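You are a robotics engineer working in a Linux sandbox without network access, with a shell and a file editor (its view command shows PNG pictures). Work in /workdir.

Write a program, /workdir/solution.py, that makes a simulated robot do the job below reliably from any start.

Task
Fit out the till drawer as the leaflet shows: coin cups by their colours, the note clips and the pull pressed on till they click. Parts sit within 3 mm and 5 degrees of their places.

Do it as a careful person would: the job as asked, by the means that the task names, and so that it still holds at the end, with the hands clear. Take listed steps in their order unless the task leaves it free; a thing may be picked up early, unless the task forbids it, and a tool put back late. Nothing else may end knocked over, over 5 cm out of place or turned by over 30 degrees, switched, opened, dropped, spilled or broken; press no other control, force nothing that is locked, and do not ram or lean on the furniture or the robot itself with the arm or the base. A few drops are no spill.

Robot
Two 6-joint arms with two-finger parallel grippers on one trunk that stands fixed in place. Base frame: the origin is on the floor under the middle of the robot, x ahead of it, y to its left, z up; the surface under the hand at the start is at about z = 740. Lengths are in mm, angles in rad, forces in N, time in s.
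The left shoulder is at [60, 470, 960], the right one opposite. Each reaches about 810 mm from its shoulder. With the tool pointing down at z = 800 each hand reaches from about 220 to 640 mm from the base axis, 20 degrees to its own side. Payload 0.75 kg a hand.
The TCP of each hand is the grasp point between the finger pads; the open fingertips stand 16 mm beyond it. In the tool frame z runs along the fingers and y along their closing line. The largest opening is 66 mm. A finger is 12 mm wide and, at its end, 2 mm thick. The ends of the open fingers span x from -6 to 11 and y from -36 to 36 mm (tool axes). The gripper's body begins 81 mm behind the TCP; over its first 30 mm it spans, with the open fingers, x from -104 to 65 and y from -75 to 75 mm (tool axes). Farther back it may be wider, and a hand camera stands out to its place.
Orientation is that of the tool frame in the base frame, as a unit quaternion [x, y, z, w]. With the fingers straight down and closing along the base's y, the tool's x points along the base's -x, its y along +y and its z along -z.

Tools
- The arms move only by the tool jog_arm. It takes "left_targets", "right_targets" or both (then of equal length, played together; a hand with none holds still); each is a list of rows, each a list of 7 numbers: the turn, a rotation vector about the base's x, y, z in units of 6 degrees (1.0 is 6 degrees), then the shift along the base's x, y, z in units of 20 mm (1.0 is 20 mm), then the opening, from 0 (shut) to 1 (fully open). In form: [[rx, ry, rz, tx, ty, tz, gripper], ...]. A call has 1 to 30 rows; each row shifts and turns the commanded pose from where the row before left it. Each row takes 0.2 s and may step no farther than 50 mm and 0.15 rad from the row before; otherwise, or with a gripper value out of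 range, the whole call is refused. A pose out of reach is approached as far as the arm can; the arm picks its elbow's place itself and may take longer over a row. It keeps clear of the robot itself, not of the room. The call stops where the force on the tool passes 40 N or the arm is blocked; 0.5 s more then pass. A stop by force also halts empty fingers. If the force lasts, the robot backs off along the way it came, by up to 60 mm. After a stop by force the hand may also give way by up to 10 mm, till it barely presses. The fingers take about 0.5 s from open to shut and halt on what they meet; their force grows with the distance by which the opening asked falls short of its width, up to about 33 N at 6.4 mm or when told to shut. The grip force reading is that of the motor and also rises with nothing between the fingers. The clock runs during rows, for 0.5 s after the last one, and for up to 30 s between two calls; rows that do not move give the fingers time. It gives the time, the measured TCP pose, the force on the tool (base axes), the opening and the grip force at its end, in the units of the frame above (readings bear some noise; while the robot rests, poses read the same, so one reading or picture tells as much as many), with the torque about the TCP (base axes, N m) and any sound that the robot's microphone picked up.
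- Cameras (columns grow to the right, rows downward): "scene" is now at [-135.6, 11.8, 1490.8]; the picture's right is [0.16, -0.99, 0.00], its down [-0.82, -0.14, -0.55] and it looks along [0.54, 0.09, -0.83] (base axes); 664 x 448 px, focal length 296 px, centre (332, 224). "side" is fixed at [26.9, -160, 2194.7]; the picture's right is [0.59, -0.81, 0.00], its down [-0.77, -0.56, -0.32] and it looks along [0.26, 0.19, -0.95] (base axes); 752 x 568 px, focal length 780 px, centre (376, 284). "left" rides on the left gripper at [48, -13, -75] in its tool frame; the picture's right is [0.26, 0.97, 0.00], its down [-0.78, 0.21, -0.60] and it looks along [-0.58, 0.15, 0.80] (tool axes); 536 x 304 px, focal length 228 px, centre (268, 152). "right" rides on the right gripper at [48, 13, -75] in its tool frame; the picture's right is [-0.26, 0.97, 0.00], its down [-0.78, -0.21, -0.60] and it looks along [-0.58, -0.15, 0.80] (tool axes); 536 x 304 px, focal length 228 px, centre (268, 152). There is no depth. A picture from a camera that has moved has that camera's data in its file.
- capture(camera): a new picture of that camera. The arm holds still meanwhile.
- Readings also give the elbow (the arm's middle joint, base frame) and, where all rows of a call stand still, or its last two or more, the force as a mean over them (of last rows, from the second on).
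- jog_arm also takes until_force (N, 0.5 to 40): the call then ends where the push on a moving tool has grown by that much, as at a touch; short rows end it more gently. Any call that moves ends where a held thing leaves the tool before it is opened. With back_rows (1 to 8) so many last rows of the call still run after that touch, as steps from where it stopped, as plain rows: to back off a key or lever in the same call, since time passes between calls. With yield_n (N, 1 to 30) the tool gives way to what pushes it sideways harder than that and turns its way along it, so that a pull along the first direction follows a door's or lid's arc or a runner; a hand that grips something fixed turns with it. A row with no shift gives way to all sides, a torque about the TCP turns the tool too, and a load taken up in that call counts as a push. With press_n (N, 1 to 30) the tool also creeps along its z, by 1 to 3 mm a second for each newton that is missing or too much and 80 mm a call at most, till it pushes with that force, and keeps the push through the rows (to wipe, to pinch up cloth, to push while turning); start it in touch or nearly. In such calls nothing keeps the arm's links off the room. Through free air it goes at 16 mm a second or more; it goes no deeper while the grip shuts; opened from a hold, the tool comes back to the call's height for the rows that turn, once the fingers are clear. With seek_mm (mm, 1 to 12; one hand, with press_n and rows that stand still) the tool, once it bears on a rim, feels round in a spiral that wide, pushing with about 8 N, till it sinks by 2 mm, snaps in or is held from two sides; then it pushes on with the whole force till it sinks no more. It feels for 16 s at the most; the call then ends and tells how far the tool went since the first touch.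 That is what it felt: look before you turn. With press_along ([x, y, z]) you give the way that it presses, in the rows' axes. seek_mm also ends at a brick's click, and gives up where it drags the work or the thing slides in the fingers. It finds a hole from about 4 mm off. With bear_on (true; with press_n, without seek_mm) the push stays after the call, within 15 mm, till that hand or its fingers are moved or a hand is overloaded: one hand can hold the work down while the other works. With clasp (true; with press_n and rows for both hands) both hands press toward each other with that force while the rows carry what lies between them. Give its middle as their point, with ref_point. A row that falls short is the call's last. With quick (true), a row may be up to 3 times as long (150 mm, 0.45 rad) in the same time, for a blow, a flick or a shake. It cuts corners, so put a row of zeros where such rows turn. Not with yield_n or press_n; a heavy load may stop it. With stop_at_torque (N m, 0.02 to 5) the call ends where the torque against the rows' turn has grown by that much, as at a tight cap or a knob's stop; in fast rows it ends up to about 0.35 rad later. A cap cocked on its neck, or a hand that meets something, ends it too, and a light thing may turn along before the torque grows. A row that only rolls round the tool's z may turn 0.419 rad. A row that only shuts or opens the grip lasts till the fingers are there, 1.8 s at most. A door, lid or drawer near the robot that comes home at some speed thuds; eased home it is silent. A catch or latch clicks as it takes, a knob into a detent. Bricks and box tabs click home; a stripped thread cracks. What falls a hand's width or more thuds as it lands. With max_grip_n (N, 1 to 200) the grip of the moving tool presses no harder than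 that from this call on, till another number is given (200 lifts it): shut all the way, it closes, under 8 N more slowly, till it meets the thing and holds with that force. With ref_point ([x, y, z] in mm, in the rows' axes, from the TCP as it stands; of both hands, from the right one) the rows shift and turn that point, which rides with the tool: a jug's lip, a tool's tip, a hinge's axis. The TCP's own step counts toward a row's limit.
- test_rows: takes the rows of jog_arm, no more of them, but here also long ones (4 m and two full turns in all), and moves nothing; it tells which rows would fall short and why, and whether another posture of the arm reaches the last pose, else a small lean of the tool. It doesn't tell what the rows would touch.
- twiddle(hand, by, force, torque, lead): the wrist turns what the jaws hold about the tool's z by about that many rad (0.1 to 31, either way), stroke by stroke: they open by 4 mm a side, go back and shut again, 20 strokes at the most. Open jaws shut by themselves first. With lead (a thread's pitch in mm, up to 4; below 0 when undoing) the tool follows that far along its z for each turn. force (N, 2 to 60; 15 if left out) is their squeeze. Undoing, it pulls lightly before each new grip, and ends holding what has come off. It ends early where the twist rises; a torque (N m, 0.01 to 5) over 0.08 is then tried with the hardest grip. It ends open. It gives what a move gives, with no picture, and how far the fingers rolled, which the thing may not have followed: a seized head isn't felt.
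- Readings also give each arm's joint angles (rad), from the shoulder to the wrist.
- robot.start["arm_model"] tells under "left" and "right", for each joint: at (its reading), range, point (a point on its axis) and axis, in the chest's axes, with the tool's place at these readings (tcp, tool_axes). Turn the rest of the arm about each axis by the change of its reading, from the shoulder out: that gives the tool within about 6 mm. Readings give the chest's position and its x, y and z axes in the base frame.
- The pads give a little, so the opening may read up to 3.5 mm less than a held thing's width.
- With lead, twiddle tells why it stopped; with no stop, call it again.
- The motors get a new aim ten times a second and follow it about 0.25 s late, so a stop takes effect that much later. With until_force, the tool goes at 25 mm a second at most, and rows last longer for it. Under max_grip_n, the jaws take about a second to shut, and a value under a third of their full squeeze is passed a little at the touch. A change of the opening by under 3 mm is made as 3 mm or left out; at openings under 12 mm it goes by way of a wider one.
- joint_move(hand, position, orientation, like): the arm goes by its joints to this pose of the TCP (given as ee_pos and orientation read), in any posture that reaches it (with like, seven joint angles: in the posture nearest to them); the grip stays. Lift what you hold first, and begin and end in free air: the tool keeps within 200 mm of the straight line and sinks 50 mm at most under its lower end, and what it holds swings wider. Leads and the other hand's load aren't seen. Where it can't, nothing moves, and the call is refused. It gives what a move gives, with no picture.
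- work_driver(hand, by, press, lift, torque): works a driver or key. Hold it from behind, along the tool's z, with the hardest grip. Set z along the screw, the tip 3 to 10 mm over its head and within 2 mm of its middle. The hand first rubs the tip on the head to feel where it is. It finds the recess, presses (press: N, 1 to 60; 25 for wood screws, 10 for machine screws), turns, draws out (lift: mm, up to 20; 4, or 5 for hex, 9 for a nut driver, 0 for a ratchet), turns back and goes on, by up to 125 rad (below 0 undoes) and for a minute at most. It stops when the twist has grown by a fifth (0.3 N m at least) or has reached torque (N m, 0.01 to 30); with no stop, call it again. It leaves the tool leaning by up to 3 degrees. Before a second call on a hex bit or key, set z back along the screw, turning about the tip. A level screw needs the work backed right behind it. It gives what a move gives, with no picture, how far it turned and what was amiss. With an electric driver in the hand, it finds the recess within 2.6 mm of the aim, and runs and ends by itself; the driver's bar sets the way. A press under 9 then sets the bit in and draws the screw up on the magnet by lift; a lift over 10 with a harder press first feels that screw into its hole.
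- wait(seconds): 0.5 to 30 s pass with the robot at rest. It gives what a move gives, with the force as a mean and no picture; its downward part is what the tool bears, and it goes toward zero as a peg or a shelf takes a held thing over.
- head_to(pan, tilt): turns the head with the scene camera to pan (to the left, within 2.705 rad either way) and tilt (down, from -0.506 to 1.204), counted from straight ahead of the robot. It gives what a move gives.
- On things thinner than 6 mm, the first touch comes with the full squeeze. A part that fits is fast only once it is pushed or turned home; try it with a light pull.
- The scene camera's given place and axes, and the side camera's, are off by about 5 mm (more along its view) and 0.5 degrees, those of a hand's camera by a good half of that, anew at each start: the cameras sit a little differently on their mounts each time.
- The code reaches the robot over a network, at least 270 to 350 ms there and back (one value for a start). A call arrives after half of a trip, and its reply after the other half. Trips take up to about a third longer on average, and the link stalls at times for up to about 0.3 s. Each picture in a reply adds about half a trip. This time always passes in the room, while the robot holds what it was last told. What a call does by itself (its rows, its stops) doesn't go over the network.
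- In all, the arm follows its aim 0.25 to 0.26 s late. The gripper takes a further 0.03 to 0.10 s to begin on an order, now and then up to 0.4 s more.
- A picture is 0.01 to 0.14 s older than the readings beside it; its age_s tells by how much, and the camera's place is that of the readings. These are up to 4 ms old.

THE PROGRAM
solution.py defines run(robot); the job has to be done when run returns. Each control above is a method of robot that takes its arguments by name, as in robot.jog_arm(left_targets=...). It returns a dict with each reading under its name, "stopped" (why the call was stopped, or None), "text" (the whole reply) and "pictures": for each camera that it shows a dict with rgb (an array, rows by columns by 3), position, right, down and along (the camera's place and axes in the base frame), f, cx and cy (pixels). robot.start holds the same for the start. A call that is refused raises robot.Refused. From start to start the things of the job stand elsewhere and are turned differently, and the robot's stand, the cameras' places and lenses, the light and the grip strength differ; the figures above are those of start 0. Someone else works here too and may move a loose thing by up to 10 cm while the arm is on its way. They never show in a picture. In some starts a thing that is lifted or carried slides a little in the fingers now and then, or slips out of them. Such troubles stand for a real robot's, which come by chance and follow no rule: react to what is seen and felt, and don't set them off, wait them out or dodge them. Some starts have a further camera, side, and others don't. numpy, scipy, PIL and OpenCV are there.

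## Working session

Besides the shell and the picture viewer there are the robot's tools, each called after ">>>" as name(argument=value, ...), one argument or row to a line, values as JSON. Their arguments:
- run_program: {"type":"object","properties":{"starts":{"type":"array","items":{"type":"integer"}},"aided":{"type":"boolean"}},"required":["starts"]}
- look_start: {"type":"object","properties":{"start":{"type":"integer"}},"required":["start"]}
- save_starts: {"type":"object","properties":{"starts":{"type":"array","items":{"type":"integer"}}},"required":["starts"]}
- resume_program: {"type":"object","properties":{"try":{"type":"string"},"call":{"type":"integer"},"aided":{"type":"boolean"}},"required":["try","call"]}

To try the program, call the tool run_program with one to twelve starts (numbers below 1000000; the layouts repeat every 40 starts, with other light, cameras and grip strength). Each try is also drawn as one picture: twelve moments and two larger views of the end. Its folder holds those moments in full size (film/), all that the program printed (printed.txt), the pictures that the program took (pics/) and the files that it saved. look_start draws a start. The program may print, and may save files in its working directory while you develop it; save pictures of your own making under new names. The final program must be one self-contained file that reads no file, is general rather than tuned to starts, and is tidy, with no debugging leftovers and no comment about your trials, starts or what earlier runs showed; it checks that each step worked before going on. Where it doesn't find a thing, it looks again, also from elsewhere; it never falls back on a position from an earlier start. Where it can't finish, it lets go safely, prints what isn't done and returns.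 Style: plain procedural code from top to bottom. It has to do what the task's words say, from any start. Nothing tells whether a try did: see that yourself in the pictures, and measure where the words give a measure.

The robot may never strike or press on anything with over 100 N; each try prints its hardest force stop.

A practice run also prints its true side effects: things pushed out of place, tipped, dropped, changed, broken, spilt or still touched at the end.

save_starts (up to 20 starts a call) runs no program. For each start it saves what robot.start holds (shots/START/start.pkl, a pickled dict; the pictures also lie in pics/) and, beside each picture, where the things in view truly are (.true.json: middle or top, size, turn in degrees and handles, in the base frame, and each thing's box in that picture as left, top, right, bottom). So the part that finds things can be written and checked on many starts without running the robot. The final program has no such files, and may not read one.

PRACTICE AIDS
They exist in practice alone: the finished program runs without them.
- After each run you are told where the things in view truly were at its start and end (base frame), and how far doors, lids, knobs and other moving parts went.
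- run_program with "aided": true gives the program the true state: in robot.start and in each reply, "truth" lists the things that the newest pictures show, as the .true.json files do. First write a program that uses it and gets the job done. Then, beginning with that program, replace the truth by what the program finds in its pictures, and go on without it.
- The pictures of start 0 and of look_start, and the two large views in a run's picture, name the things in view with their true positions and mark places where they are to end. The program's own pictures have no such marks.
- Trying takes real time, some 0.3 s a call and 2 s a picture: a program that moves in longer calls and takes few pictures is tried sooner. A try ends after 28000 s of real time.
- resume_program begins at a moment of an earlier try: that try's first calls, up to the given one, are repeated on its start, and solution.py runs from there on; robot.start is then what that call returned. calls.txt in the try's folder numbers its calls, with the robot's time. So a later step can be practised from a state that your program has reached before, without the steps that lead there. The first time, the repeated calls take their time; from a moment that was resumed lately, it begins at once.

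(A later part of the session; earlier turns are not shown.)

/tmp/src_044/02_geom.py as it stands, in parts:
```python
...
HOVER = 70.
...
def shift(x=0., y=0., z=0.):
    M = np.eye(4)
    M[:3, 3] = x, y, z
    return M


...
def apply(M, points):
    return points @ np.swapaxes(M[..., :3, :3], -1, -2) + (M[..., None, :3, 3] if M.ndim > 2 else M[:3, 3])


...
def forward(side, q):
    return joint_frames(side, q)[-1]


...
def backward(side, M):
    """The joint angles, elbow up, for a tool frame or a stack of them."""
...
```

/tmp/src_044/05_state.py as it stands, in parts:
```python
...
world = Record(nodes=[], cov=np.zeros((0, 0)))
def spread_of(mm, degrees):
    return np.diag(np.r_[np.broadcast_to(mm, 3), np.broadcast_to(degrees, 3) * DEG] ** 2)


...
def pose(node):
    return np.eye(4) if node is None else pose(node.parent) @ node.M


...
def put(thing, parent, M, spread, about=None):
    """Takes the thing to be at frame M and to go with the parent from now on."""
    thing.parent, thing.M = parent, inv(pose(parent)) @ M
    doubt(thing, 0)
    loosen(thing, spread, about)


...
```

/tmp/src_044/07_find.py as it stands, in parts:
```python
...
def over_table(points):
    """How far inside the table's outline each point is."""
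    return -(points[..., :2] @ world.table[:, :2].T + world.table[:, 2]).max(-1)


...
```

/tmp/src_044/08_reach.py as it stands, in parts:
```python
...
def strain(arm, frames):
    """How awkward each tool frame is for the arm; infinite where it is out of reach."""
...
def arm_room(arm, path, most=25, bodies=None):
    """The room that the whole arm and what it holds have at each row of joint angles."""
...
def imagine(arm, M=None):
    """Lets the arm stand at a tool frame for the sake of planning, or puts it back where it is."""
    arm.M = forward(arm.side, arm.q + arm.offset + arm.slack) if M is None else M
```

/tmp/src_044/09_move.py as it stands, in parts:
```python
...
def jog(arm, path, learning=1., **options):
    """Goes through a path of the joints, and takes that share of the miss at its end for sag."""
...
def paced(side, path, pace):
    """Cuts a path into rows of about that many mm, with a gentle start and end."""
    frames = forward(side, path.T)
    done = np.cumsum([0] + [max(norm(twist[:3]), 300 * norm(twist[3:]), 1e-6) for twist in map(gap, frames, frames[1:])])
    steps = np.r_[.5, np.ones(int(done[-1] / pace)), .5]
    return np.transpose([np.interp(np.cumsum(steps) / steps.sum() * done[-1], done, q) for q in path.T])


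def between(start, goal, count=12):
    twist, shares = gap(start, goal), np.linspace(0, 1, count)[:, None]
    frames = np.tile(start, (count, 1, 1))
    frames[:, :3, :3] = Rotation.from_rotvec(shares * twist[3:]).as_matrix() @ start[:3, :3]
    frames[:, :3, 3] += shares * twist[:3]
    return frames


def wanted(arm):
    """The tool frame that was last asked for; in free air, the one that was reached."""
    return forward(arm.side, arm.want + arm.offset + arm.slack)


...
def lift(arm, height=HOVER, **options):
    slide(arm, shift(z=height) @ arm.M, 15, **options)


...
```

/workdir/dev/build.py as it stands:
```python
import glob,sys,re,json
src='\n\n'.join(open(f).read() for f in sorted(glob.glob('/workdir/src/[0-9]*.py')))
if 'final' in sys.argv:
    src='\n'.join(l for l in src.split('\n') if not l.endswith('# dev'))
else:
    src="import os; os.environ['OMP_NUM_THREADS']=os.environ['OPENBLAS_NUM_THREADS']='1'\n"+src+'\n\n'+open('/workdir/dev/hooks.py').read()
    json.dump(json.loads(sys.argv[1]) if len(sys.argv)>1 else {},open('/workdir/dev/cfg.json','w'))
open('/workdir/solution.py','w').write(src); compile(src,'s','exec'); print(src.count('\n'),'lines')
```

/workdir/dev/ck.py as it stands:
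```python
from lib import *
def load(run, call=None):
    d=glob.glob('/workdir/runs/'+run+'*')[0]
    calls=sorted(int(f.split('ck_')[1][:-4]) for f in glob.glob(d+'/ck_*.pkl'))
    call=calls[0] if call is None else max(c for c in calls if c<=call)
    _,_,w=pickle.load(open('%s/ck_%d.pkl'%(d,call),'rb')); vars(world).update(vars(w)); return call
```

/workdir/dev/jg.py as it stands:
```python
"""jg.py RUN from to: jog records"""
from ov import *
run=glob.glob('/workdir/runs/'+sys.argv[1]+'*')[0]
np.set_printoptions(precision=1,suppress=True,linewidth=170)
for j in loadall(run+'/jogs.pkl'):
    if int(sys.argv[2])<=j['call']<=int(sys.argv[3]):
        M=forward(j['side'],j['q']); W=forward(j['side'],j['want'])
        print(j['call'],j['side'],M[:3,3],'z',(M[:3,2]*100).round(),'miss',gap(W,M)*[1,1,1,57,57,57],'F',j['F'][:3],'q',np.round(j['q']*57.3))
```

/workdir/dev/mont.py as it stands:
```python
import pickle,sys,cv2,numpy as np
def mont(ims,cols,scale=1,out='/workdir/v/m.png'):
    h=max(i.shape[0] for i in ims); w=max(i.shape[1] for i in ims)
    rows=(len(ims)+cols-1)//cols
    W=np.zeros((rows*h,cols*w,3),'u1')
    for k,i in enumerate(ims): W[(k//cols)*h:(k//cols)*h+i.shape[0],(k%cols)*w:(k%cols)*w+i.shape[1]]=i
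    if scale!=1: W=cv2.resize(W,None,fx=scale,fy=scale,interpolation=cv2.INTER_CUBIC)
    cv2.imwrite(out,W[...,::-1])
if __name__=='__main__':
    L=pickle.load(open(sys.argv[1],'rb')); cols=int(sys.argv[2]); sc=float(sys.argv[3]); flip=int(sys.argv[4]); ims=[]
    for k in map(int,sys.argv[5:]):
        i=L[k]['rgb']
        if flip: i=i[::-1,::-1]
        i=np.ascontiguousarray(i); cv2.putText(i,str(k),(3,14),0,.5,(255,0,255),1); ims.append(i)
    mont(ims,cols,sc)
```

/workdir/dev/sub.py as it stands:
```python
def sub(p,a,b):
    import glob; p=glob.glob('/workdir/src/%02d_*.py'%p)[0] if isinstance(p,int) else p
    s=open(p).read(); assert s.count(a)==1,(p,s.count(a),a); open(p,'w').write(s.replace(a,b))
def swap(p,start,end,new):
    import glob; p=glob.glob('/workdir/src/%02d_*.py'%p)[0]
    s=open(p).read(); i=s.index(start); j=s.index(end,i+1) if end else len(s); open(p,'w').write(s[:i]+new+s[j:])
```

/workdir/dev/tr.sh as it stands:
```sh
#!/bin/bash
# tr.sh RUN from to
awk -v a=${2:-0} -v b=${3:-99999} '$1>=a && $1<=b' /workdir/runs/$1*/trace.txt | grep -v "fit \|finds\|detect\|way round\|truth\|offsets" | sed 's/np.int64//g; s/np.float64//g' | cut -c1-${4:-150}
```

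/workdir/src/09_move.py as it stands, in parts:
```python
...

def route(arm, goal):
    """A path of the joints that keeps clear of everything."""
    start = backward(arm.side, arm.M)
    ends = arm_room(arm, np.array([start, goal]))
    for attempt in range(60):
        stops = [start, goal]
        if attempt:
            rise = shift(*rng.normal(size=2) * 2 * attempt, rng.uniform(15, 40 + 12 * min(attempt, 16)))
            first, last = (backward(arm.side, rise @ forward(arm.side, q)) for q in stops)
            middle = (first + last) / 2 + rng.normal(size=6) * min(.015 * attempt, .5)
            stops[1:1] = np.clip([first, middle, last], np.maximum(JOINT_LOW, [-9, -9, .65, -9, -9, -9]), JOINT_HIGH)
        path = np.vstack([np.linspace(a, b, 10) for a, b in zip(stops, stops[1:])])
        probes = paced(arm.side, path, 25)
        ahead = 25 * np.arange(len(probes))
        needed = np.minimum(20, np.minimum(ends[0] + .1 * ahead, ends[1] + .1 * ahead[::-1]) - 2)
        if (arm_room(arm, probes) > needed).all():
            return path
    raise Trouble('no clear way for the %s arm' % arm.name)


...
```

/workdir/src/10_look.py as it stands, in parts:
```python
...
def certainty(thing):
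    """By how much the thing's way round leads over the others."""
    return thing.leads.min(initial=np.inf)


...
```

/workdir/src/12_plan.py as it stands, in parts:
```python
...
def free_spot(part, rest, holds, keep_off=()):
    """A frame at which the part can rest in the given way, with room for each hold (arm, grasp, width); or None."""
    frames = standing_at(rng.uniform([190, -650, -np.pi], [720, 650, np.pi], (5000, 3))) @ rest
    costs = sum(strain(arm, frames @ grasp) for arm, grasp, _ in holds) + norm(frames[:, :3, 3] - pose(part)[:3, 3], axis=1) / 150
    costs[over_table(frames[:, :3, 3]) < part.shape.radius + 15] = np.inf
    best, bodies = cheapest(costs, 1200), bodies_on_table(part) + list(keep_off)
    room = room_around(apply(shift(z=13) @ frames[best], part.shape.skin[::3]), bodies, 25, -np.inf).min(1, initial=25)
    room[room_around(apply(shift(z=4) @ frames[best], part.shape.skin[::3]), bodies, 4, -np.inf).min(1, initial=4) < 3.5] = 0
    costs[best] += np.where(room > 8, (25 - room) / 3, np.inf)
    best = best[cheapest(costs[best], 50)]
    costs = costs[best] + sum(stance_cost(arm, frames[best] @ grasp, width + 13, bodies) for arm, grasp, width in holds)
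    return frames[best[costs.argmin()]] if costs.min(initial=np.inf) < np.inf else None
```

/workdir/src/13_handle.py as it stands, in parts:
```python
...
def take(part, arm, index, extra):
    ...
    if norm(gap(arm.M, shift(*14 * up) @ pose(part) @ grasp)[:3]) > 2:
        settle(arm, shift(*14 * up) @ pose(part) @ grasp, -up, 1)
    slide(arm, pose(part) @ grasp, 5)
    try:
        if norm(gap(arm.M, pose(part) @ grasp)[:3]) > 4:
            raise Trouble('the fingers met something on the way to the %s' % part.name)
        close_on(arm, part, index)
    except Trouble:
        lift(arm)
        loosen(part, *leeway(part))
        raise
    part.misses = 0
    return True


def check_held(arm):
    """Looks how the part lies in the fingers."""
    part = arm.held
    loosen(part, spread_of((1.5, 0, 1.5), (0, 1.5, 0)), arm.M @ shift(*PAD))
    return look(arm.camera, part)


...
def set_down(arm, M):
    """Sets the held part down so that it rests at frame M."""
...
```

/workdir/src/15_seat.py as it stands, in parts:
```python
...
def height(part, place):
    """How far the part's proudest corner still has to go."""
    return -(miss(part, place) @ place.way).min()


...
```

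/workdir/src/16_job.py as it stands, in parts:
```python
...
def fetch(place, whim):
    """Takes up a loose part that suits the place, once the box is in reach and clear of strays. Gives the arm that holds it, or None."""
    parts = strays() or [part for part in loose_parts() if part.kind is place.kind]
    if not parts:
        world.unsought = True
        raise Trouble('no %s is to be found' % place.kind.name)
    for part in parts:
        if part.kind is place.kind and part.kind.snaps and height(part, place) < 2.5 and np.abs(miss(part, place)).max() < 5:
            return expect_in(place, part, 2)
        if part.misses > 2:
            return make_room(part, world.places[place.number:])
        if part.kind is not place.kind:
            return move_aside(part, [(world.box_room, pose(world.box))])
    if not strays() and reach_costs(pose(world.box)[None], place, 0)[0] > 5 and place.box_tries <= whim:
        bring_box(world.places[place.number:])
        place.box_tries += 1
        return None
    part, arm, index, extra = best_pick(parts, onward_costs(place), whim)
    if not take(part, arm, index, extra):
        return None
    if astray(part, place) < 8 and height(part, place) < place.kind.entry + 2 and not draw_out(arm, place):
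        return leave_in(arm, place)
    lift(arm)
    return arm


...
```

>>> run_program(
  starts=[121,120,113,108,98,104,122,123],
  aided=true,
)

```text
start 121: the program ran to its end; ended at 616 s after 305 calls; force stops 0; side effects: none; picture: runs/045_start121/film.png
truly, at the start (base frame, mm): till drawer box middle [406.0, 37.0, 767.0], turned -88.0 degrees; long divider middle [387.0, -195.0, 757.0], turned 1.0 degrees; long divider middle [387.0, -233.0, 757.0], turned 1.0 degrees; short divider middle [388.0, -271.0, 757.0], turned 1.0 degrees; short divider middle [388.0, -309.0, 757.0], turned 1.0 degrees; short divider middle [388.0, -347.0, 757.0], turned 1.0 degrees; oak front middle [386.0, -152.0, 767.0], turned -179.0 degrees; coin cup middle [356.0, 401.0, 760.0], turned -90.0 degrees; coin cup middle [313.0, 547.0, 760.0], turned -91.0 degrees; coin cup middle [317.0, 236.0, 760.0], turned -119.0 degrees; coin cup middle [250.0, 338.0, 760.0], turned -85.0 degrees; coin cup middle [451.0, 401.0, 760.0], turned 163.0 degrees; coin cup middle [287.0, 444.0, 760.0], turned -100.0 degrees; coin cup middle [238.0, 277.0, 760.0], turned 67.0 degrees; coin cup middle [327.0, 315.0, 760.0], turned -153.0 degrees; brass pull middle [248.0, 70.0, 748.0], turned -97.0 degrees
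truly, at the end (base frame, mm): till drawer box middle [408.0, 39.0, 767.0], turned -88.0 degrees; long divider middle [383.0, 38.0, 761.0], turned 92.0 degrees; long divider middle [327.0, 36.0, 761.0], turned 92.0 degrees; short divider middle [412.0, 111.0, 761.0], turned 2.0 degrees; short divider middle [414.0, 39.0, 761.0], turned 2.0 degrees; short divider middle [416.0, -33.0, 761.0], turned 2.0 degrees; oak front middle [386.0, -152.0, 767.0], turned -179.0 degrees; coin cup middle [356.0, 401.0, 760.0], turned -90.0 degrees; coin cup middle [313.0, 547.0, 760.0], turned -91.0 degrees; coin cup middle [317.0, 236.0, 760.0], turned -119.0 degrees; coin cup middle [250.0, 338.0, 760.0], turned -85.0 degrees; coin cup middle [451.0, 401.0, 760.0], turned 163.0 degrees; coin cup middle [287.0, 444.0, 760.0], turned -100.0 degrees; coin cup middle [238.0, 277.0, 760.0], turned 67.0 degrees; coin cup middle [327.0, 315.0, 760.0], turned -153.0 degrees; brass pull middle [248.0, 70.0, 748.0], turned -97.0 degrees
SURVEY t=144 b 1 d 3 d 4 d? 2 d? 5 d? 4 f? 3 c 2 c 2 c 1 c 0 c 1 c 1 c 1 c 1 p 2 unknown: []
0:207 1:275 2:395 3:500 4:604

start 120: the program ran to its end; ended at 587 s after 289 calls; force stops 0; side effects: till along1 is still touched; picture: runs/045_start120/film.png
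truly, at the start (base frame, mm): till drawer box middle [541.0, -10.0, 767.0], turned -89.0 degrees; long divider middle [445.0, -248.0, 757.0], turned -5.0 degrees; long divider middle [441.0, -286.0, 757.0], turned -5.0 degrees; short divider middle [438.0, -324.0, 757.0], turned -5.0 degrees; short divider middle [434.0, -362.0, 757.0], turned -5.0 degrees; short divider middle [430.0, -400.0, 757.0], turned -5.0 degrees; oak front middle [449.0, -205.0, 767.0], turned 175.0 degrees; coin cup middle [412.0, 365.0, 760.0], turned -59.0 degrees; coin cup middle [412.0, 497.0, 760.0], turned 122.0 degrees; coin cup middle [333.0, 151.0, 760.0], turned -86.0 degrees; coin cup middle [351.0, 301.0, 760.0], turned -64.0 degrees; coin cup middle [493.0, 420.0, 760.0], turned -150.0 degrees; coin cup middle [331.0, 374.0, 760.0], turned 58.0 degrees; coin cup middle [360.0, 232.0, 760.0], turned -104.0 degrees; coin cup middle [452.0, 216.0, 760.0], turned -107.0 degrees; brass pull middle [346.0, 53.0, 748.0], turned -91.0 degrees
truly, at the end (base frame, mm): till drawer box middle [401.0, 29.0, 767.0], turned -93.0 degrees; long divider middle [376.0, 31.0, 761.0], turned 87.0 degrees; long divider middle [320.0, 33.0, 761.0], turned 87.0 degrees; short divider middle [411.0, 101.0, 761.0], turned -3.0 degrees; short divider middle [406.0, 27.0, 847.0], turned -3.0 degrees; short divider middle [430.0, -400.0, 757.0], turned -5.0 degrees; oak front middle [449.0, -205.0, 767.0], turned 175.0 degrees; coin cup middle [412.0, 365.0, 760.0], turned -59.0 degrees; coin cup middle [412.0, 497.0, 760.0], turned 122.0 degrees; coin cup middle [432.0, 298.0, 760.0], turned 30.0 degrees; coin cup middle [351.0, 301.0, 760.0], turned -64.0 degrees; coin cup middle [493.0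, 420.0, 760.0], turned -150.0 degrees; coin cup middle [331.0, 374.0, 760.0], turned 58.0 degrees; coin cup middle [360.0, 232.0, 760.0], turned -104.0 degrees; coin cup middle [452.0, 216.0, 760.0], turned -107.0 degrees; brass pull middle [511.0, 328.0, 748.0], turned 16.0 degrees
SURVEY t=134 b 3 d 3 d 3 d? 4 d? 3 d? 2 f 4 c 2 c 2 c 3 c 2 c 3 c 2 c 2 c 3 p 2 unknown: []
CRASH uided
    return is_past(arm, place, place.kind.guided)
  File "solution.py", line 2160, in is_past
    dev_note('pressed', height(part, place), DEV.last[arm.name + '_wrist_force'])  # dev
                                             ~~~~~~~~^^^^^^^^^^^^^^^^^^^^^^^^^^^
KeyError: 'right_wrist_force'

0:303 1:372 2:506 3!!:585

start 113: the program ran to its end; ended at 758 s after 370 calls; force stops 0; side effects: none; picture: runs/045_start113/film.png
truly, at the start (base frame, mm): till drawer box middle [613.0, -66.0, 767.0], turned 102.0 degrees; long divider middle [539.0, -322.0, 757.0], turned 0.0 degrees; long divider middle [539.0, -360.0, 757.0], turned 0.0 degrees; short divider middle [548.0, -398.0, 757.0], turned 0.0 degrees; short divider middle [539.0, -436.0, 757.0], turned 0.0 degrees; short divider middle [539.0, -474.0, 757.0], turned 0.0 degrees; oak front middle [539.0, -279.0, 767.0], turned -180.0 degrees; coin cup middle [528.0, 287.0, 760.0], turned 122.0 degrees; coin cup middle [427.0, 381.0, 760.0], turned 91.0 degrees; coin cup middle [502.0, 151.0, 760.0], turned -94.0 degrees; coin cup middle [399.0, 192.0, 760.0], turned -78.0 degrees; coin cup middle [513.0, 421.0, 760.0], turned 139.0 degrees; coin cup middle [397.0, 288.0, 760.0], turned -58.0 degrees; coin cup middle [405.0, 16.0, 760.0], turned 116.0 degrees; coin cup middle [394.0, 134.0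, 760.0], turned -105.0 degrees; brass pull middle [421.0, -71.0, 748.0], turned -99.0 degrees
truly, at the end (base frame, mm): till drawer box middle [465.0, -10.0, 767.0], turned 89.0 degrees; long divider middle [490.0, -11.0, 761.0], turned 89.0 degrees; long divider middle [546.0, -12.0, 761.0], turned 89.0 degrees; short divider middle [458.0, -82.0, 761.0], turned 179.0 degrees; short divider middle [459.0, -10.0, 761.0], turned 179.0 degrees; short divider middle [461.0, 62.0, 761.0], turned 179.0 degrees; oak front middle [539.0, -279.0, 767.0], turned -180.0 degrees; coin cup middle [528.0, 287.0, 760.0], turned 122.0 degrees; coin cup middle [427.0, 381.0, 760.0], turned 91.0 degrees; coin cup middle [569.0, 372.0, 760.0], turned 52.0 degrees; coin cup middle [399.0, 192.0, 760.0], turned -78.0 degrees; coin cup middle [513.0, 421.0, 760.0], turned 139.0 degrees; coin cup middle [397.0, 288.0, 760.0], turned -58.0 degrees; coin cup middle [473.0, 320.0, 760.0], turned 117.0 degrees; coin cup middle [469.0, 217.0, 760.0], turned -68.0 degrees; brass pull middle [515.0, -539.0, 748.0], turned -177.0 degrees
SURVEY t=143 b 6 d 4 d 4 d? 4 d? 3 d? 4 f 3 c 8 c 8 c 6 c 7 c 9 c 8 c 6 c 7 p 5 unknown: []
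0:373 1:438 2:530 3:626 4:742

start 108: the program ran to its end; ended at 272 s after 130 calls; force stops 0; side effects: till cross1 is still touched; picture: runs/045_start108/film.png
truly, at the start (base frame, mm): till drawer box middle [490.0, -132.0, 767.0], turned -97.0 degrees; long divider middle [428.0, -358.0, 757.0], turned -2.0 degrees; long divider middle [427.0, -396.0, 757.0], turned -2.0 degrees; short divider middle [425.0, -434.0, 757.0], turned -2.0 degrees; short divider middle [424.0, -472.0, 757.0], turned -2.0 degrees; short divider middle [422.0, -510.0, 757.0], turned -2.0 degrees; oak front middle [430.0, -315.0, 767.0], turned 178.0 degrees; coin cup middle [406.0, 259.0, 760.0], turned -99.0 degrees; coin cup middle [374.0, 345.0, 760.0], turned 68.0 degrees; coin cup middle [413.0, 124.0, 760.0], turned -130.0 degrees; coin cup middle [348.0, 190.0, 760.0], turned -85.0 degrees; coin cup middle [419.0, 432.0, 760.0], turned 12.0 degrees; coin cup middle [296.0, 253.0, 760.0], turned -86.0 degrees; coin cup middle [309.0, 103.0, 760.0], turned -99.0 degrees; coin cup middle [504.0, 173.0, 760.0], turned 81.0 degrees; brass pull middle [303.0, 12.0, 748.0], turned -74.0 degrees
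truly, at the end (base frame, mm): till drawer box middle [402.0, -92.0, 767.0], turned -80.0 degrees; long divider middle [428.0, -358.0, 757.0], turned -2.0 degrees; long divider middle [374.0, -97.0, 847.0], turned 100.0 degrees; short divider middle [425.0, -434.0, 757.0], turned -2.0 degrees; short divider middle [424.0, -472.0, 757.0], turned -2.0 degrees; short divider middle [422.0, -510.0, 757.0], turned -2.0 degrees; oak front middle [430.0, -315.0, 767.0], turned 178.0 degrees; coin cup middle [406.0, 259.0, 760.0], turned -99.0 degrees; coin cup middle [374.0, 345.0, 760.0], turned 68.0 degrees; coin cup middle [413.0, 124.0, 760.0], turned -130.0 degrees; coin cup middle [348.0, 190.0, 760.0], turned -85.0 degrees; coin cup middle [419.0, 432.0, 760.0], turned 12.0 degrees; coin cup middle [296.0, 253.0, 760.0], turned -86.0 degrees; coin cup middle [309.0, 103.0, 760.0], turned -99.0 degrees; coin cup middle [504.0, 173.0, 760.0], turned 81.0 degrees; brass pull middle [500.0, 305.0, 748.0], turned 22.0 degrees
SURVEY t=138 b 3 d 5 d 5 d? 6 d? 5 d? 6 f 4 c 4 c 4 c 4 c 4 c 4 c 3 c 3 c 4 p 4 unknown: []
CRASH uided
    return is_past(arm, place, place.kind.guided)
  File "solution.py", line 2160, in is_past
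    dev_note('pressed', height(part, place), DEV.last[arm.name + '_wrist_force'])  # dev
                                             ~~~~~~~~^^^^^^^^^^^^^^^^^^^^^^^^^^^
KeyError: 'right_wrist_force'

0!!:270

start 98: the program ran to its end; ended at 378 s after 169 calls; force stops 0; side effects: till cross1 is still touched; picture: runs/045_start98/film.png
truly, at the start (base frame, mm): till drawer box middle [457.0, -137.0, 767.0], turned 169.0 degrees; long divider middle [375.0, -381.0, 757.0], turned -6.0 degrees; long divider middle [386.0, -420.0, 757.0], turned -5.0 degrees; short divider middle [368.0, -456.0, 757.0], turned -6.0 degrees; short divider middle [364.0, -494.0, 757.0], turned -6.0 degrees; short divider middle [361.0, -532.0, 757.0], turned -6.0 degrees; oak front middle [421.0, -290.0, 763.0], turned 174.0 degrees; coin cup middle [416.0, 218.0, 760.0], turned -104.0 degrees; coin cup middle [320.0, 341.0, 760.0], turned -127.0 degrees; coin cup middle [395.0, 58.0, 760.0], turned 6.0 degrees; coin cup middle [276.0, 152.0, 760.0], turned -82.0 degrees; coin cup middle [480.0, 359.0, 760.0], turned 171.0 degrees; coin cup middle [293.0, 244.0, 760.0], turned -155.0 degrees; coin cup middle [320.0, 55.0, 760.0], turned 94.0 degrees; coin cup middle [371.0, 157.0, 760.0], turned -99.0 degrees; brass pull middle [245.0, -63.0, 748.0], turned -92.0 degrees
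truly, at the end (base frame, mm): till drawer box middle [423.0, -64.0, 767.0], turned 177.0 degrees; long divider middle [375.0, -381.0, 757.0], turned -6.0 degrees; long divider middle [426.0, -37.0, 824.0], turned 177.0 degrees; short divider middle [368.0, -456.0, 757.0], turned -6.0 degrees; short divider middle [364.0, -494.0, 757.0], turned -6.0 degrees; short divider middle [361.0, -532.0, 757.0], turned -6.0 degrees; oak front middle [424.0, -262.0, 746.0], turned 175.0 degrees; coin cup middle [416.0, 218.0, 760.0], turned -104.0 degrees; coin cup middle [320.0, 341.0, 760.0], turned -127.0 degrees; coin cup middle [465.0, 277.0, 760.0], turned -18.0 degrees; coin cup middle [276.0, 152.0, 760.0], turned -82.0 degrees; coin cup middle [480.0, 359.0, 760.0], turned 171.0 degrees; coin cup middle [293.0, 244.0, 760.0], turned -155.0 degrees; coin cup middle [415.0, 347.0, 760.0], turned 160.0 degrees; coin cup middle [371.0, 157.0, 760.0], turned -99.0 degrees; brass pull middle [245.0, -63.0, 748.0], turned -92.0 degrees
SURVEY t=163 b 1 d 2 d 3 d? 2 d 3 d 2 f 2 c 1 c 1 c 2 c 2 c 2 c 2 c 1 c 2 p 1 unknown: []
CRASH uided
    return is_past(arm, place, place.kind.guided)
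  File "solution.py", line 2160, in is_past
    dev_note('pressed', height(part, place), DEV.last[arm.name + '_wrist_force'])  # dev
                                             ~~~~~~~~^^^^^^^^^^^^^^^^^^^^^^^^^^^
KeyError: 'right_wrist_force'

0!!:374

start 104: the program ran to its end; ended at 1179 s after 541 calls; force stops 0; side effects: till pull on the floor; picture: runs/045_start104/film.png
truly, at the start (base frame, mm): till drawer box middle [589.0, -18.0, 767.0], turned 93.0 degrees; long divider middle [537.0, -274.0, 757.0], turned 4.0 degrees; long divider middle [540.0, -312.0, 757.0], turned 4.0 degrees; short divider middle [543.0, -350.0, 757.0], turned 4.0 degrees; short divider middle [546.0, -388.0, 757.0], turned 4.0 degrees; short divider middle [549.0, -426.0, 757.0], turned 4.0 degrees; oak front middle [528.0, -232.0, 767.0], turned -176.0 degrees; coin cup middle [479.0, 322.0, 760.0], turned -64.0 degrees; coin cup middle [379.0, 400.0, 760.0], turned 62.0 degrees; coin cup middle [436.0, 158.0, 760.0], turned -85.0 degrees; coin cup middle [355.0, 191.0, 760.0], turned 67.0 degrees; coin cup middle [479.0, 425.0, 760.0], turned -89.0 degrees; coin cup middle [348.0, 315.0, 760.0], turned -92.0 degrees; coin cup middle [401.0, 82.0, 760.0], turned 90.0 degrees; coin cup middle [396.0, 256.0, 760.0], turned -81.0 degrees; brass pull middle [370.0, -135.0, 748.0], turned -81.0 degrees
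truly, at the end (base frame, mm): till drawer box middle [454.0, -21.0, 767.0], turned 94.0 degrees; long divider middle [479.0, -20.0, 761.0], turned 94.0 degrees; long divider middle [535.0, -16.0, 761.0], turned 94.0 degrees; short divider middle [443.0, 50.0, 761.0], turned -176.0 degrees; short divider middle [448.0, -22.0, 761.0], turned -176.0 degrees; short divider middle [453.0, -93.0, 761.0], turned -176.0 degrees; oak front middle [528.0, -232.0, 767.0], turned -176.0 degrees; coin cup middle [479.0, 322.0, 760.0], turned -64.0 degrees; coin cup middle [379.0, 400.0, 760.0], turned 62.0 degrees; coin cup middle [490.0, 252.0, 760.0], turned -63.0 degrees; coin cup middle [355.0, 191.0, 760.0], turned 67.0 degrees; coin cup middle [479.0, 425.0, 760.0], turned -89.0 degrees; coin cup middle [348.0, 315.0, 760.0], turned -92.0 degrees; coin cup middle [394.0, 474.0, 760.0], turned -176.0 degrees; coin cup middle [396.0, 256.0, 760.0], turned -81.0 degrees; brass pull middle [-238.0, 229.0, 8.0], turned -153.0 degrees
SURVEY t=200 b 5 d 6 d 6 d? 6 d? 6 d? 6 f? 6 c 5 c 3 c 5 c 4 c 4 c 4 c 5 c 5 p 5 unknown: []
0:785 1:848 2:940 3:1037 4:1166

start 122: the program ran to its end; ended at 642 s after 321 calls; force stops 0; side effects: none; picture: runs/045_start122/film.png
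truly, at the start (base frame, mm): till drawer box middle [483.0, -128.0, 767.0], turned 167.0 degrees; long divider middle [403.0, -369.0, 757.0], turned -5.0 degrees; long divider middle [400.0, -407.0, 757.0], turned -5.0 degrees; short divider middle [397.0, -445.0, 757.0], turned -5.0 degrees; short divider middle [394.0, -483.0, 757.0], turned -5.0 degrees; short divider middle [391.0, -521.0, 757.0], turned -5.0 degrees; oak front middle [407.0, -327.0, 767.0], turned 175.0 degrees; coin cup middle [385.0, 243.0, 760.0], turned -85.0 degrees; coin cup middle [356.0, 325.0, 760.0], turned -4.0 degrees; coin cup middle [423.0, 53.0, 760.0], turned 62.0 degrees; coin cup middle [320.0, 165.0, 760.0], turned -104.0 degrees; coin cup middle [436.0, 377.0, 760.0], turned -80.0 degrees; coin cup middle [292.0, 301.0, 760.0], turned 32.0 degrees; coin cup middle [322.0, 95.0, 760.0], turned -76.0 degrees; coin cup middle [474.0, 207.0, 760.0], turned -159.0 degrees; brass pull middle [283.0, -28.0, 748.0], turned -83.0 degrees
truly, at the end (base frame, mm): till drawer box middle [414.0, -62.0, 767.0], turned -177.0 degrees; long divider middle [411.0, 19.0, 761.0], turned -178.0 degrees; long divider middle [413.0, -37.0, 761.0], turned 2.0 degrees; short divider middle [342.0, -71.0, 761.0], turned -88.0 degrees; short divider middle [414.0, -68.0, 761.0], turned -88.0 degrees; short divider middle [486.0, -65.0, 761.0], turned -88.0 degrees; oak front middle [407.0, -327.0, 767.0], turned 175.0 degrees; coin cup middle [385.0, 243.0, 760.0], turned -85.0 degrees; coin cup middle [356.0, 325.0, 760.0], turned -4.0 degrees; coin cup middle [413.0, 175.0, 760.0], turned -139.0 degrees; coin cup middle [320.0, 165.0, 760.0], turned -104.0 degrees; coin cup middle [436.0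, 377.0, 760.0], turned -80.0 degrees; coin cup middle [292.0, 301.0, 760.0], turned 32.0 degrees; coin cup middle [322.0, 95.0, 760.0], turned -76.0 degrees; coin cup middle [474.0, 207.0, 760.0], turned -159.0 degrees; brass pull middle [457.0, 305.0, 748.0], turned -40.0 degrees
SURVEY t=124 b 6 d 8 d 8 d? 8 d? 8 d? 8 f 8 c 4 c 3 c 5 c 4 c 2 c 3 c 4 c 4 p 5 unknown: []
0:274 1:349 2:449 3:544 4:631

start 123: the program ran to its end; ended at 352 s after 163 calls; force stops 0; side effects: till cross0 is still touched; picture: runs/045_start123/film.png
truly, at the start (base frame, mm): till drawer box middle [554.0, 2.0, 767.0], turned -96.0 degrees; long divider middle [448.0, -268.0, 757.0], turned 0.0 degrees; long divider middle [448.0, -306.0, 757.0], turned 0.0 degrees; short divider middle [448.0, -344.0, 757.0], turned 0.0 degrees; short divider middle [447.0, -382.0, 757.0], turned 0.0 degrees; short divider middle [447.0, -420.0, 757.0], turned 0.0 degrees; oak front middle [448.0, -225.0, 767.0], turned 180.0 degrees; coin cup middle [397.0, 356.0, 760.0], turned -71.0 degrees; coin cup middle [391.0, 446.0, 760.0], turned 165.0 degrees; coin cup middle [440.0, 203.0, 760.0], turned -94.0 degrees; coin cup middle [310.0, 312.0, 760.0], turned -79.0 degrees; coin cup middle [398.0, 516.0, 760.0], turned -101.0 degrees; coin cup middle [316.0, 421.0, 760.0], turned -135.0 degrees; coin cup middle [308.0, 136.0, 760.0], turned -145.0 degrees; coin cup middle [389.0, 283.0, 760.0], turned -118.0 degrees; brass pull middle [303.0, -11.0, 748.0], turned -84.0 degrees
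truly, at the end (base frame, mm): till drawer box middle [417.0, 0.0, 767.0], turned -83.0 degrees; long divider middle [390.0, -8.0, 845.0], turned 97.0 degrees; long divider middle [448.0, -306.0, 757.0], turned 0.0 degrees; short divider middle [448.0, -344.0, 757.0], turned 0.0 degrees; short divider middle [447.0, -382.0, 757.0], turned 0.0 degrees; short divider middle [447.0, -420.0, 757.0], turned 0.0 degrees; oak front middle [448.0, -225.0, 767.0], turned 180.0 degrees; coin cup middle [397.0, 356.0, 760.0], turned -71.0 degrees; coin cup middle [391.0, 446.0, 760.0], turned 165.0 degrees; coin cup middle [440.0, 203.0, 760.0], turned -94.0 degrees; coin cup middle [310.0, 312.0, 760.0], turned -79.0 degrees; coin cup middle [398.0, 516.0, 760.0], turned -101.0 degrees; coin cup middle [316.0, 421.0, 760.0], turned -135.0 degrees; coin cup middle [302.0, 233.0, 760.0], turned 79.0 degrees; coin cup middle [389.0, 283.0, 760.0], turned -118.0 degrees; brass pull middle [483.0, 371.0, 748.0], turned 25.0 degrees
SURVEY t=156 b 7 d 6 d 6 d? 5 d? 5 d 4 f 5 c 8 c 9 c 8 c 8 c 10 c 9 c 7 c 8 p 7 unknown: []
CRASH uided
    return is_past(arm, place, place.kind.guided)
  File "solution.py", line 2160, in is_past
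    dev_note('pressed', height(part, place), DEV.last[arm.name + '_wrist_force'])  # dev
                                             ~~~~~~~~^^^^^^^^^^^^^^^^^^^^^^^^^^^
KeyError: 'right_wrist_force'

0!!:350
```

```bash
cd /workdir/dev && sed -i "s/DEV.last\[arm.name + '_wrist_force'\])/DEV.last.get(arm.name + '_wrist_force'))/" ../src/15_seat.py && python3 st.py 045 | cut -c1-330
```

```text
104 -3 c c c c c c c
104 -2 @86 L49 L49 R10 *thud, thud [125]!a part slipped out of the! u SLID1 SLID1
104 0 @331 R6 a3 32/37 R(0/1)
104 1 @364 R6 a2 36/36 R(0/1)
104 2 @395 R6 a2 25/26 3/4 -0/1 R(-0/0)
104 3 @437 R6 a2 22/24 2/3 -0/0 R(-0/0)
104 4 @480 R6 L6 a2 25/26 4/5 -1/0 R(0/0)
104 -1 @537
108 -3 c c c c c c
108 -2 @63 L10 SLID1
108 0 @94 R6 a3 33/40 CRASH
108 -1 @129 [129]!no free spot for the long!
113 -3 c c c c u c c
113 -2 @62 L49 [84]!the fingers met something on the! L49 L49 R10 SLID1
113 0 @146 R6 a3 34/36 R(0/0)
113 1 @182 R6 a4 34/36 R(0/0)
113 2 @217 R6 a2 24/25 3/3 -0/-0 R(-3/0)
113 3 @263 R6 a2 22/28 2/5 -1/0 R(-0/0)
113 4 @310 R6 L6 a2 24/25 4/8 0/0 R(-0/0)
113 -1 @365
120 -3 c c c c c c
120 -2 @62 L49 L10 SLID0
120 0 @109 R6 a5 36/38 R(1/1)
120 1 @150 R6 a3 34/39 R(1/1)
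120 2 @184 R6 L6 a2 24/25 4/5 -1/-0 R(-0/-0)
120 3 @246 R6 a6 24/31 CRASH
120 -1 @288 [288]!no free spot for the short!
121 -3 c c c c c c
121 -2 @70
121 0 @71 R6 a3 36/38 R(1/1)
121 1 @105 R6 a5 31/39 R(0/1)
121 2 @142 R6 L6 a3 25/25 3/3 -0/0 R(0/0)
121 3 @199 R6 a5 26/26 3/8 -1/-0 R(-1/0)
121 4 @251 R6 a3 21/23 3/5 -1/1 R(-0/0)
121 -1 @301
122 -3 c c c c c c
122 -2 @62 L49 L10 SLID1
122 0 @107 R6 a1 36/37 R(1/1)
122 1 @137 R6 a4 34/37 R(1/2)
122 2 @177 R6 a4 23/26 1/4 -1/0 R(-1/0)
122 3 @226 R6 a5 25/26 2/4 -1/1 R(-0/1)
122 4 @274 R6 a1 23/26 1/3 -0/0 R(0/0)
122 -1 @317
123 -3 c c c c c c
123 -2 @68 L49 L10 SLID0 SLID2
123 0 @132 R6 a1 33/42 CRASH
123 -1 @162 [162]!no free spot for the long!
98 -3 c c c c c c
98 -2 @66 L49 L49 SLID0
98 0 @113 R6 a4 [147]!a part slipped out of the! c R6 CRASH
98 -1 @168 [168]!no free spot for the long!
```

```bash
cd /workdir/dev && ./tr.sh 045_start104 112 128; python3 jg.py 045_start104 116 128; sed -n 120,128p ../runs/045_start104/calls.txt | cut -c1-250; python3 ov.py 045_start104 2 0.6 4r 117 119 129
```

```text
115 254 pick cost 0.04 ['pull', 'right'] [(69), 13]
123 268 closed right pull 10.0 9.3
125 272   reply jog_arm stopped in row 3 (right hand): the held thing left the tool; the commanded pose is now the measured one {'heard': 'thud, thud'
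125 272 TROUBLE a part slipped out of the fingers
116 1 [ 327.7  567.2 1000. ] z [  -1.    6. -100.] miss [-1.2 -0.3  1.3  0.1 -0.1 -0.3] F [-1.   0.1 -3.4] q [-17. -13. 116.  -4.  77.  12.]
117 -1 [ 356.6 -134.   829.5] z [  -0.    2. -100.] miss [-1.9 -1.5 -5.7 -0.5  0.8  0.3] F [-4.3 -4.   0. ] q [ 48.  29.  95.   1.  56. -53.]
119 -1 [ 360.4 -130.7  796.4] z [   2.    2. -100.] miss [ 2.1  0.9  1.3 -0.  -0.5  0.4] F [0.7 1.  1.3] q [ 48.  32.  96.   0.  50. -52.]
121 -1 [ 358.5 -132.3  779.2] z [   1.    3. -100.] miss [ 0.1 -0.6  0.1  0.  -0.1 -0.1] F [0.3 0.7 1.6] q [ 48.  34.  97.   1.  48. -52.]
122 -1 [ 357.1 -132.4  763.8] z [   0.    2. -100.] miss [-1.3 -0.7 -1.3 -0.2  0.5 -0.2] F [-3.8 -4.8  2.3] q [ 48.  36.  96.   1.  46. -52.]
124 -1 [ 356.2 -132.9  830.9] z [  -0.    2. -100.] miss [-1.  -1.  -2.9 -0.3  0.2  0.1] F [ 0.   0.  -4.4] q [ 48.  28.  95.   1.  56. -52.]
127 -1 [ 336.5 -558.8 1002. ] z [   3.   -1. -100.] miss [ 0.5 -0.1  2.2 -0.4 -0.2  0. ] F [ 4.5 -2.   0.9] q [-18. -13. 115.   0.  76.  10.]
120 263.5 s capture
121 265.3 s jog_arm
122 267.1 s jog_arm
123 268.5 s jog_arm
124 270.5 s jog_arm
125 272.5 s jog_arm
126 273.7 s joint_move
127 278.0 s jog_arm
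128 278.4 s captureTraceback (most recent call last):
  File "/workdir/dev/ov.py", line 20, in <module>
    raw=a.endswith('r'); a=a.rstrip('r').split(':'); v=loadview(run,int(a[0])); pic=picture(v)
                                                       ~~~~~~~~^^^^^^^^^^^^^^^
  File "/workdir/dev/ov.py", line 15, in loadview
    v=[v for v in loadall(f'/workdir/runs/{run}/views.pkl') if v['call']==call][-1]; v['rgb']=cv2.imread(f'/workdir/runs/{run}/v/{call}.png')[...,::-1]; return v
      ~~~~~~~~~~~~~~~~~~~~~~~~~~~~~~~~~~~~~~~~~~~~~~~~~~~~~~~~~~~~~~~~~~~~~~~~~^^^^
IndexError: list index out of range
```

```bash
cd /workdir/dev && python3 ov.py 045_start104 2 0.6 120 128r; cat ../runs/045_start104/calls.txt | head -3; ls ../runs/045_start104 | head -30; grep -h "slipped\|left the tool" ../runs/0[34]*/trace.txt | grep reply | cut -c1-90 | head -40
```

```text
1 4.7 s joint_move
2 7.3 s joint_move
3 8.8 s head_to
calls.txt
ck_331.pkl
ck_331_718.3.t
ck_364.pkl
ck_364_784.6.t
ck_395.pkl
ck_395_847.6.t
ck_437.pkl
ck_437_940.1.t
ck_480.pkl
ck_480_1036.8.t
ck_537.pkl
ck_537_1166.4.t
ck_86.pkl
ck_86_199.8.t
film
film.png
jogs.pkl
pics
printed.txt
solution.py
trace.txt
v
views.pkl
305 568   reply jog_arm stopped in row 7 (left hand): the held thing left the tool; the co
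180 336   reply jog_arm stopped in row 5 (right hand): the held thing left the tool; the c
59 125   reply jog_arm stopped in row 6 (left hand): the held thing left the tool; the com
223 436   reply jog_arm stopped in row 5 (right hand): the held thing left the tool; the c
71 149   reply jog_arm stopped in row 4 (left hand): the held thing left the tool; the com
274 556   reply jog_arm stopped in row 8 (right hand): the held thing left the tool; the c
363 775   reply jog_arm stopped in row 5 (right hand): the held thing left the tool; the c
72 174   reply jog_arm stopped in row 6 (right hand): the held thing left the tool; the co
154 311   reply jog_arm stopped in row 6 (right hand): the held thing left the tool; the c
979 1912   reply jog_arm stopped in row 12 (right hand): the held thing left the tool; the
996 1947   reply jog_arm stopped in row 24 (right hand): the held thing left the tool; the
1036 2029   reply jog_arm stopped in row 11 (right hand): the held thing left the tool; th
1072 2102   reply jog_arm stopped in row 19 (right hand): the held thing left the tool; th
1141 2243   reply jog_arm stopped in row 11 (left hand): the held thing left the tool; the
1189 2345   reply jog_arm stopped in row 5 (right hand): the held thing left the tool; the
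782 1534   reply jog_arm stopped in row 5 (left hand): the held thing left the tool; the c
845 1662   reply jog_arm stopped in row 9 (left hand): the held thing left the tool; the c
90 188   reply jog_arm stopped in row 1 (left hand): the held thing left the tool; the com
278 536   reply jog_arm stopped in row 9 (right hand): the held thing left the tool; the c
106 229   reply jog_arm stopped in row 6 (right hand): the held thing left the tool; the c
125 272   reply jog_arm stopped in row 3 (right hand): the held thing left the tool; the c
147 324   reply jog_arm stopped in row 3 (right hand): the held thing left the tool; the c
```

View /workdir/v/m.png

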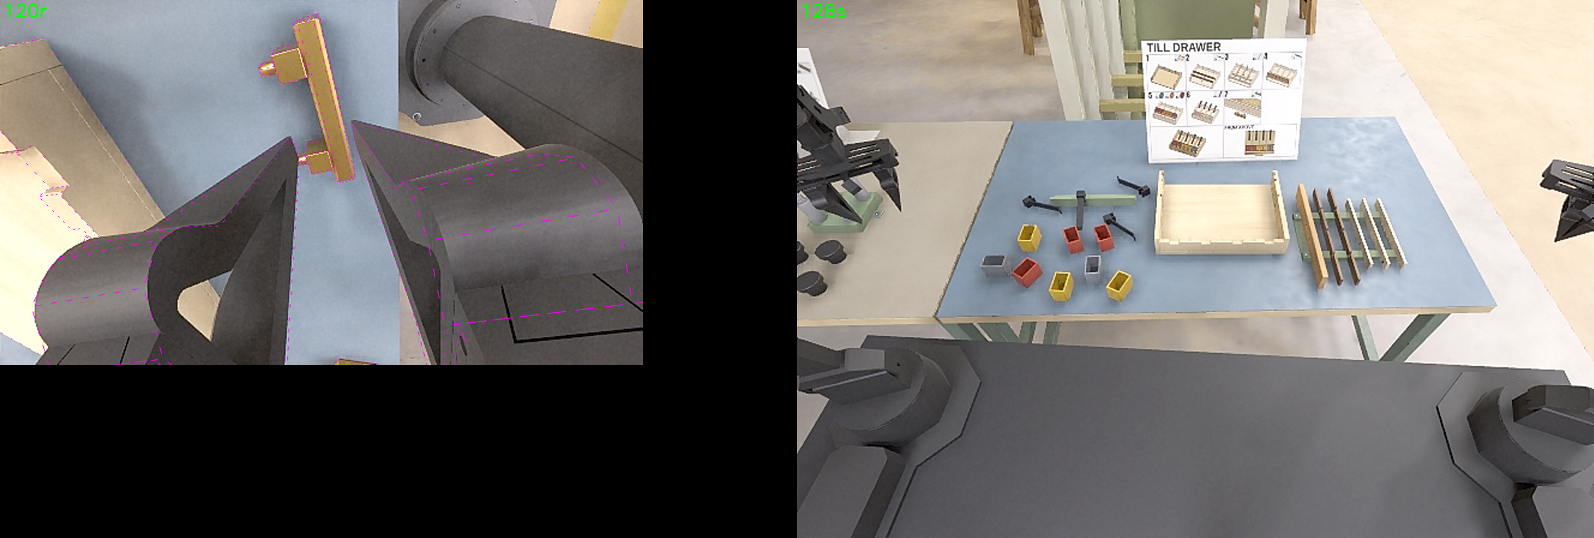

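```bash
cd /workdir/dev && python3 - <<'E'
from sub import *
sub(13,'''def check_held(arm):''','''def take_up(arm):
    """Lifts the held part. One that lies near the table's edge is brought inward on the way, where there is room."""
    spot = pose(arm.held)[:3, 3]
    outward = world.table[(world.table @ [*spot[:2], 1]).argmax(), :2]
    top = shift(*-outward * np.clip(100 - over_table(spot), 0, 70), HOVER) @ arm.M
    for bend in (shift(z=straight) @ arm.M for straight in (14, 48, HOVER)):
        frames = np.vstack([between(wanted(arm), bend, 6), between(bend, top, 8)])
        path = backward(arm.side, frames)
        if strain(arm, frames[6:]).max() < np.inf and arm_room(arm, path[7:], 6).min() > 5 and np.abs(np.diff(path, axis=0)).max() < .4:
            return jog(arm, paced(arm.side, path, 15))
    lift(arm)


def check_held(arm):''')
sub(16,'''    lift(arm)
    return arm
''','''    take_up(arm)
    return arm
''')
sub(14,'''            lift(arm)
            return set_down(arm, M)''','''            take_up(arm)
            return set_down(arm, M)''')
sub(9,'''        if (arm_room(arm, probes) > needed).all():
''','''        if (attempt > 30 or keeps_over_table(arm, path)) and (arm_room(arm, probes) > needed).all():
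''')
sub(9,'''def route(arm, goal):''','''def keeps_over_table(arm, path):
    """Whether a held part comes no nearer to the table's edge on the way than it has to."""
    inside = over_table((forward(arm.side, path.T) @ arm.held.M)[:, :3, 3]) if arm.held else [np.inf]
    return min(inside) > min(inside[0], inside[-1], 100) - 8


def route(arm, goal):''')
sub(12,'''    costs[over_table(frames[:, :3, 3]) < part.shape.radius + 15] = np.inf
''','''    inside = over_table(apply(frames, part.shape.corners.reshape(-1, 3))).min(1)
    costs += np.where(inside > 15, np.maximum(70 - inside, 0) / 20, np.inf)
''')
E
grep -n "world.table" ../src/*.py | head; sed -n 1,40p ../src/02_geom.py; ./tr.sh 045_start98 135 168 | head -30
```

```text
../src/07_find.py:59:    world.table = ConvexHull(spots[spots[:, X] > PLATFORM + 45]).equations
../src/07_find.py:64:    return -(points[..., :2] @ world.table[:, :2].T + world.table[:, 2]).max(-1)
../src/13_handle.py:77:    outward = world.table[(world.table @ [*spot[:2], 1]).argmax(), :2]
# ---------------------------------------------------------------- frames and arm kinematics

LINKS = [((0, 0, 0), Z), ((0, 0, 0), Y), ((59.55, 0, 300), Y), ((0, 0, 300), Z), ((0, 0, 0), Y), ((0, 0, 0), Z)]
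WRIST_TO_TCP = 199.7
HOVER = 70.
JOINT_LOW = np.array([-3.0, -1.75, 0.45, -2.6, 0.25, -2.98])
JOINT_HIGH = np.array([3.0, 1.2, 3.0, 2.6, 2.12, 2.98])


def shift(x=0., y=0., z=0.):
    M = np.eye(4)
    M[:3, 3] = x, y, z
    return M


def spin(axis, angle):
    """The turn about a coordinate axis; an array of angles gives a stack of frames."""
    M = np.zeros(np.shape(angle) + (4, 4)) + np.eye(4)
    i, j = (axis + 1) % 3, (axis + 2) % 3
    M[..., i, i] = M[..., j, j] = np.cos(angle)
    M[..., j, i] = np.sin(angle)
    M[..., i, j] = -np.sin(angle)
    return M


def frame_of(twist):
    M = shift(*twist[:3])
    M[:3, :3] = Rotation.from_rotvec(twist[3:]).as_matrix()
    return M


def twist_of(M):
    return np.r_[M[:3, 3], Rotation.from_matrix(M[:3, :3]).as_rotvec()]


def gap(A, B):
    """The shift and the turn that lead from frame A to frame B, in the base's axes."""
    return np.r_[B[:3, 3] - A[:3, 3], Rotation.from_matrix(B[:3, :3] @ A[:3, :3].T).as_rotvec()]


137 296 aim [-0.85  0.44 43.72] [-0.09  3.02 50.62]
140 300 aim [-6.42  0.13  4.61] [ 6.54  1.34 69.45]
142 305 aim [-1.13 -0.08 50.  ] [-1.09  1.55 50.06]
144 308 aim [-1.06 -0.21 49.84] [-1.04  0.93 49.91]
147 324   reply jog_arm stopped in row 3 (right hand): the held thing left the tool; the commanded pose is now the measured one {'stopped in row 3 (ri
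147 324 TROUBLE a part slipped out of the fingers
157 352   confirmed long divider 0.71
157 352 pick cost -3.06 ['long divider', 'right'] [(293), 13]
166 372 closed right long divider 6.0 5.2
168 374 CRASH Traceback (most recent call last):
168 374 STEP -1 pull cpu 31 real 552
168 374 TROUBLE no free spot for the long divider
168 374 TROUBLE no free spot for the long divider
168 374 TROUBLE no free spot for the long divider
```

```bash
cd /workdir/dev && python3 - <<'E'
from sub import *
sub(16,"if part.kind is place.kind and part.kind.snaps and height(part, place) < 2.5","if part.kind is place.kind and certainty(part) > 3 and height(part, place) < 2.5")
E
cat > t81.py <<'E'
from ck import *
load('045_start104',86)
arm=world.arms[1]; part=[p for p in world.parts if p.name=='pull'][0]
g=part.kind.grasps.frames[69]; M=pose(part)@g
arm.q=arm.want=backward(arm.side,M)-arm.offset-arm.slack; imagine(arm); arm.opening=0; arm.width=9.3
put(part,arm,pose(part),spread_of(1,1)); arm.held=part; part.width=9.3
import lib
def jog(arm,path,*a,**k): print(forward(arm.side,path.T)[:,:3,3].round())
take_up.__globals__['jog']=jog
print(over_table(pose(part)[:3,3])); take_up(arm)
d=[p for p in world.parts if p.name=='long divider'][0]
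print(free_spot(d,d.kind.rests[0],[(arm,d.kind.grasps.frames[d.kind.rest_costs[0].argmin()],26)],[(world.box_room,pose(world.box))]))
print(route(arm,backward(arm.side,shift(150,-400,70)@M)).shape)
E
python3 t81.py; cd .. && python3 dev/build.py '{"limit":700,"fails":1}'
```

```text
36.2544021549009
[[ 357. -139.  772.]
 [ 363. -138.  784.]
 [ 373. -138.  793.]
 [ 384. -137.  802.]
 [ 395. -136.  812.]
 [ 405. -135.  821.]
 [ 416. -135.  830.]
 [ 421. -134.  835.]]
None
(40, 6)
2678 lines
```

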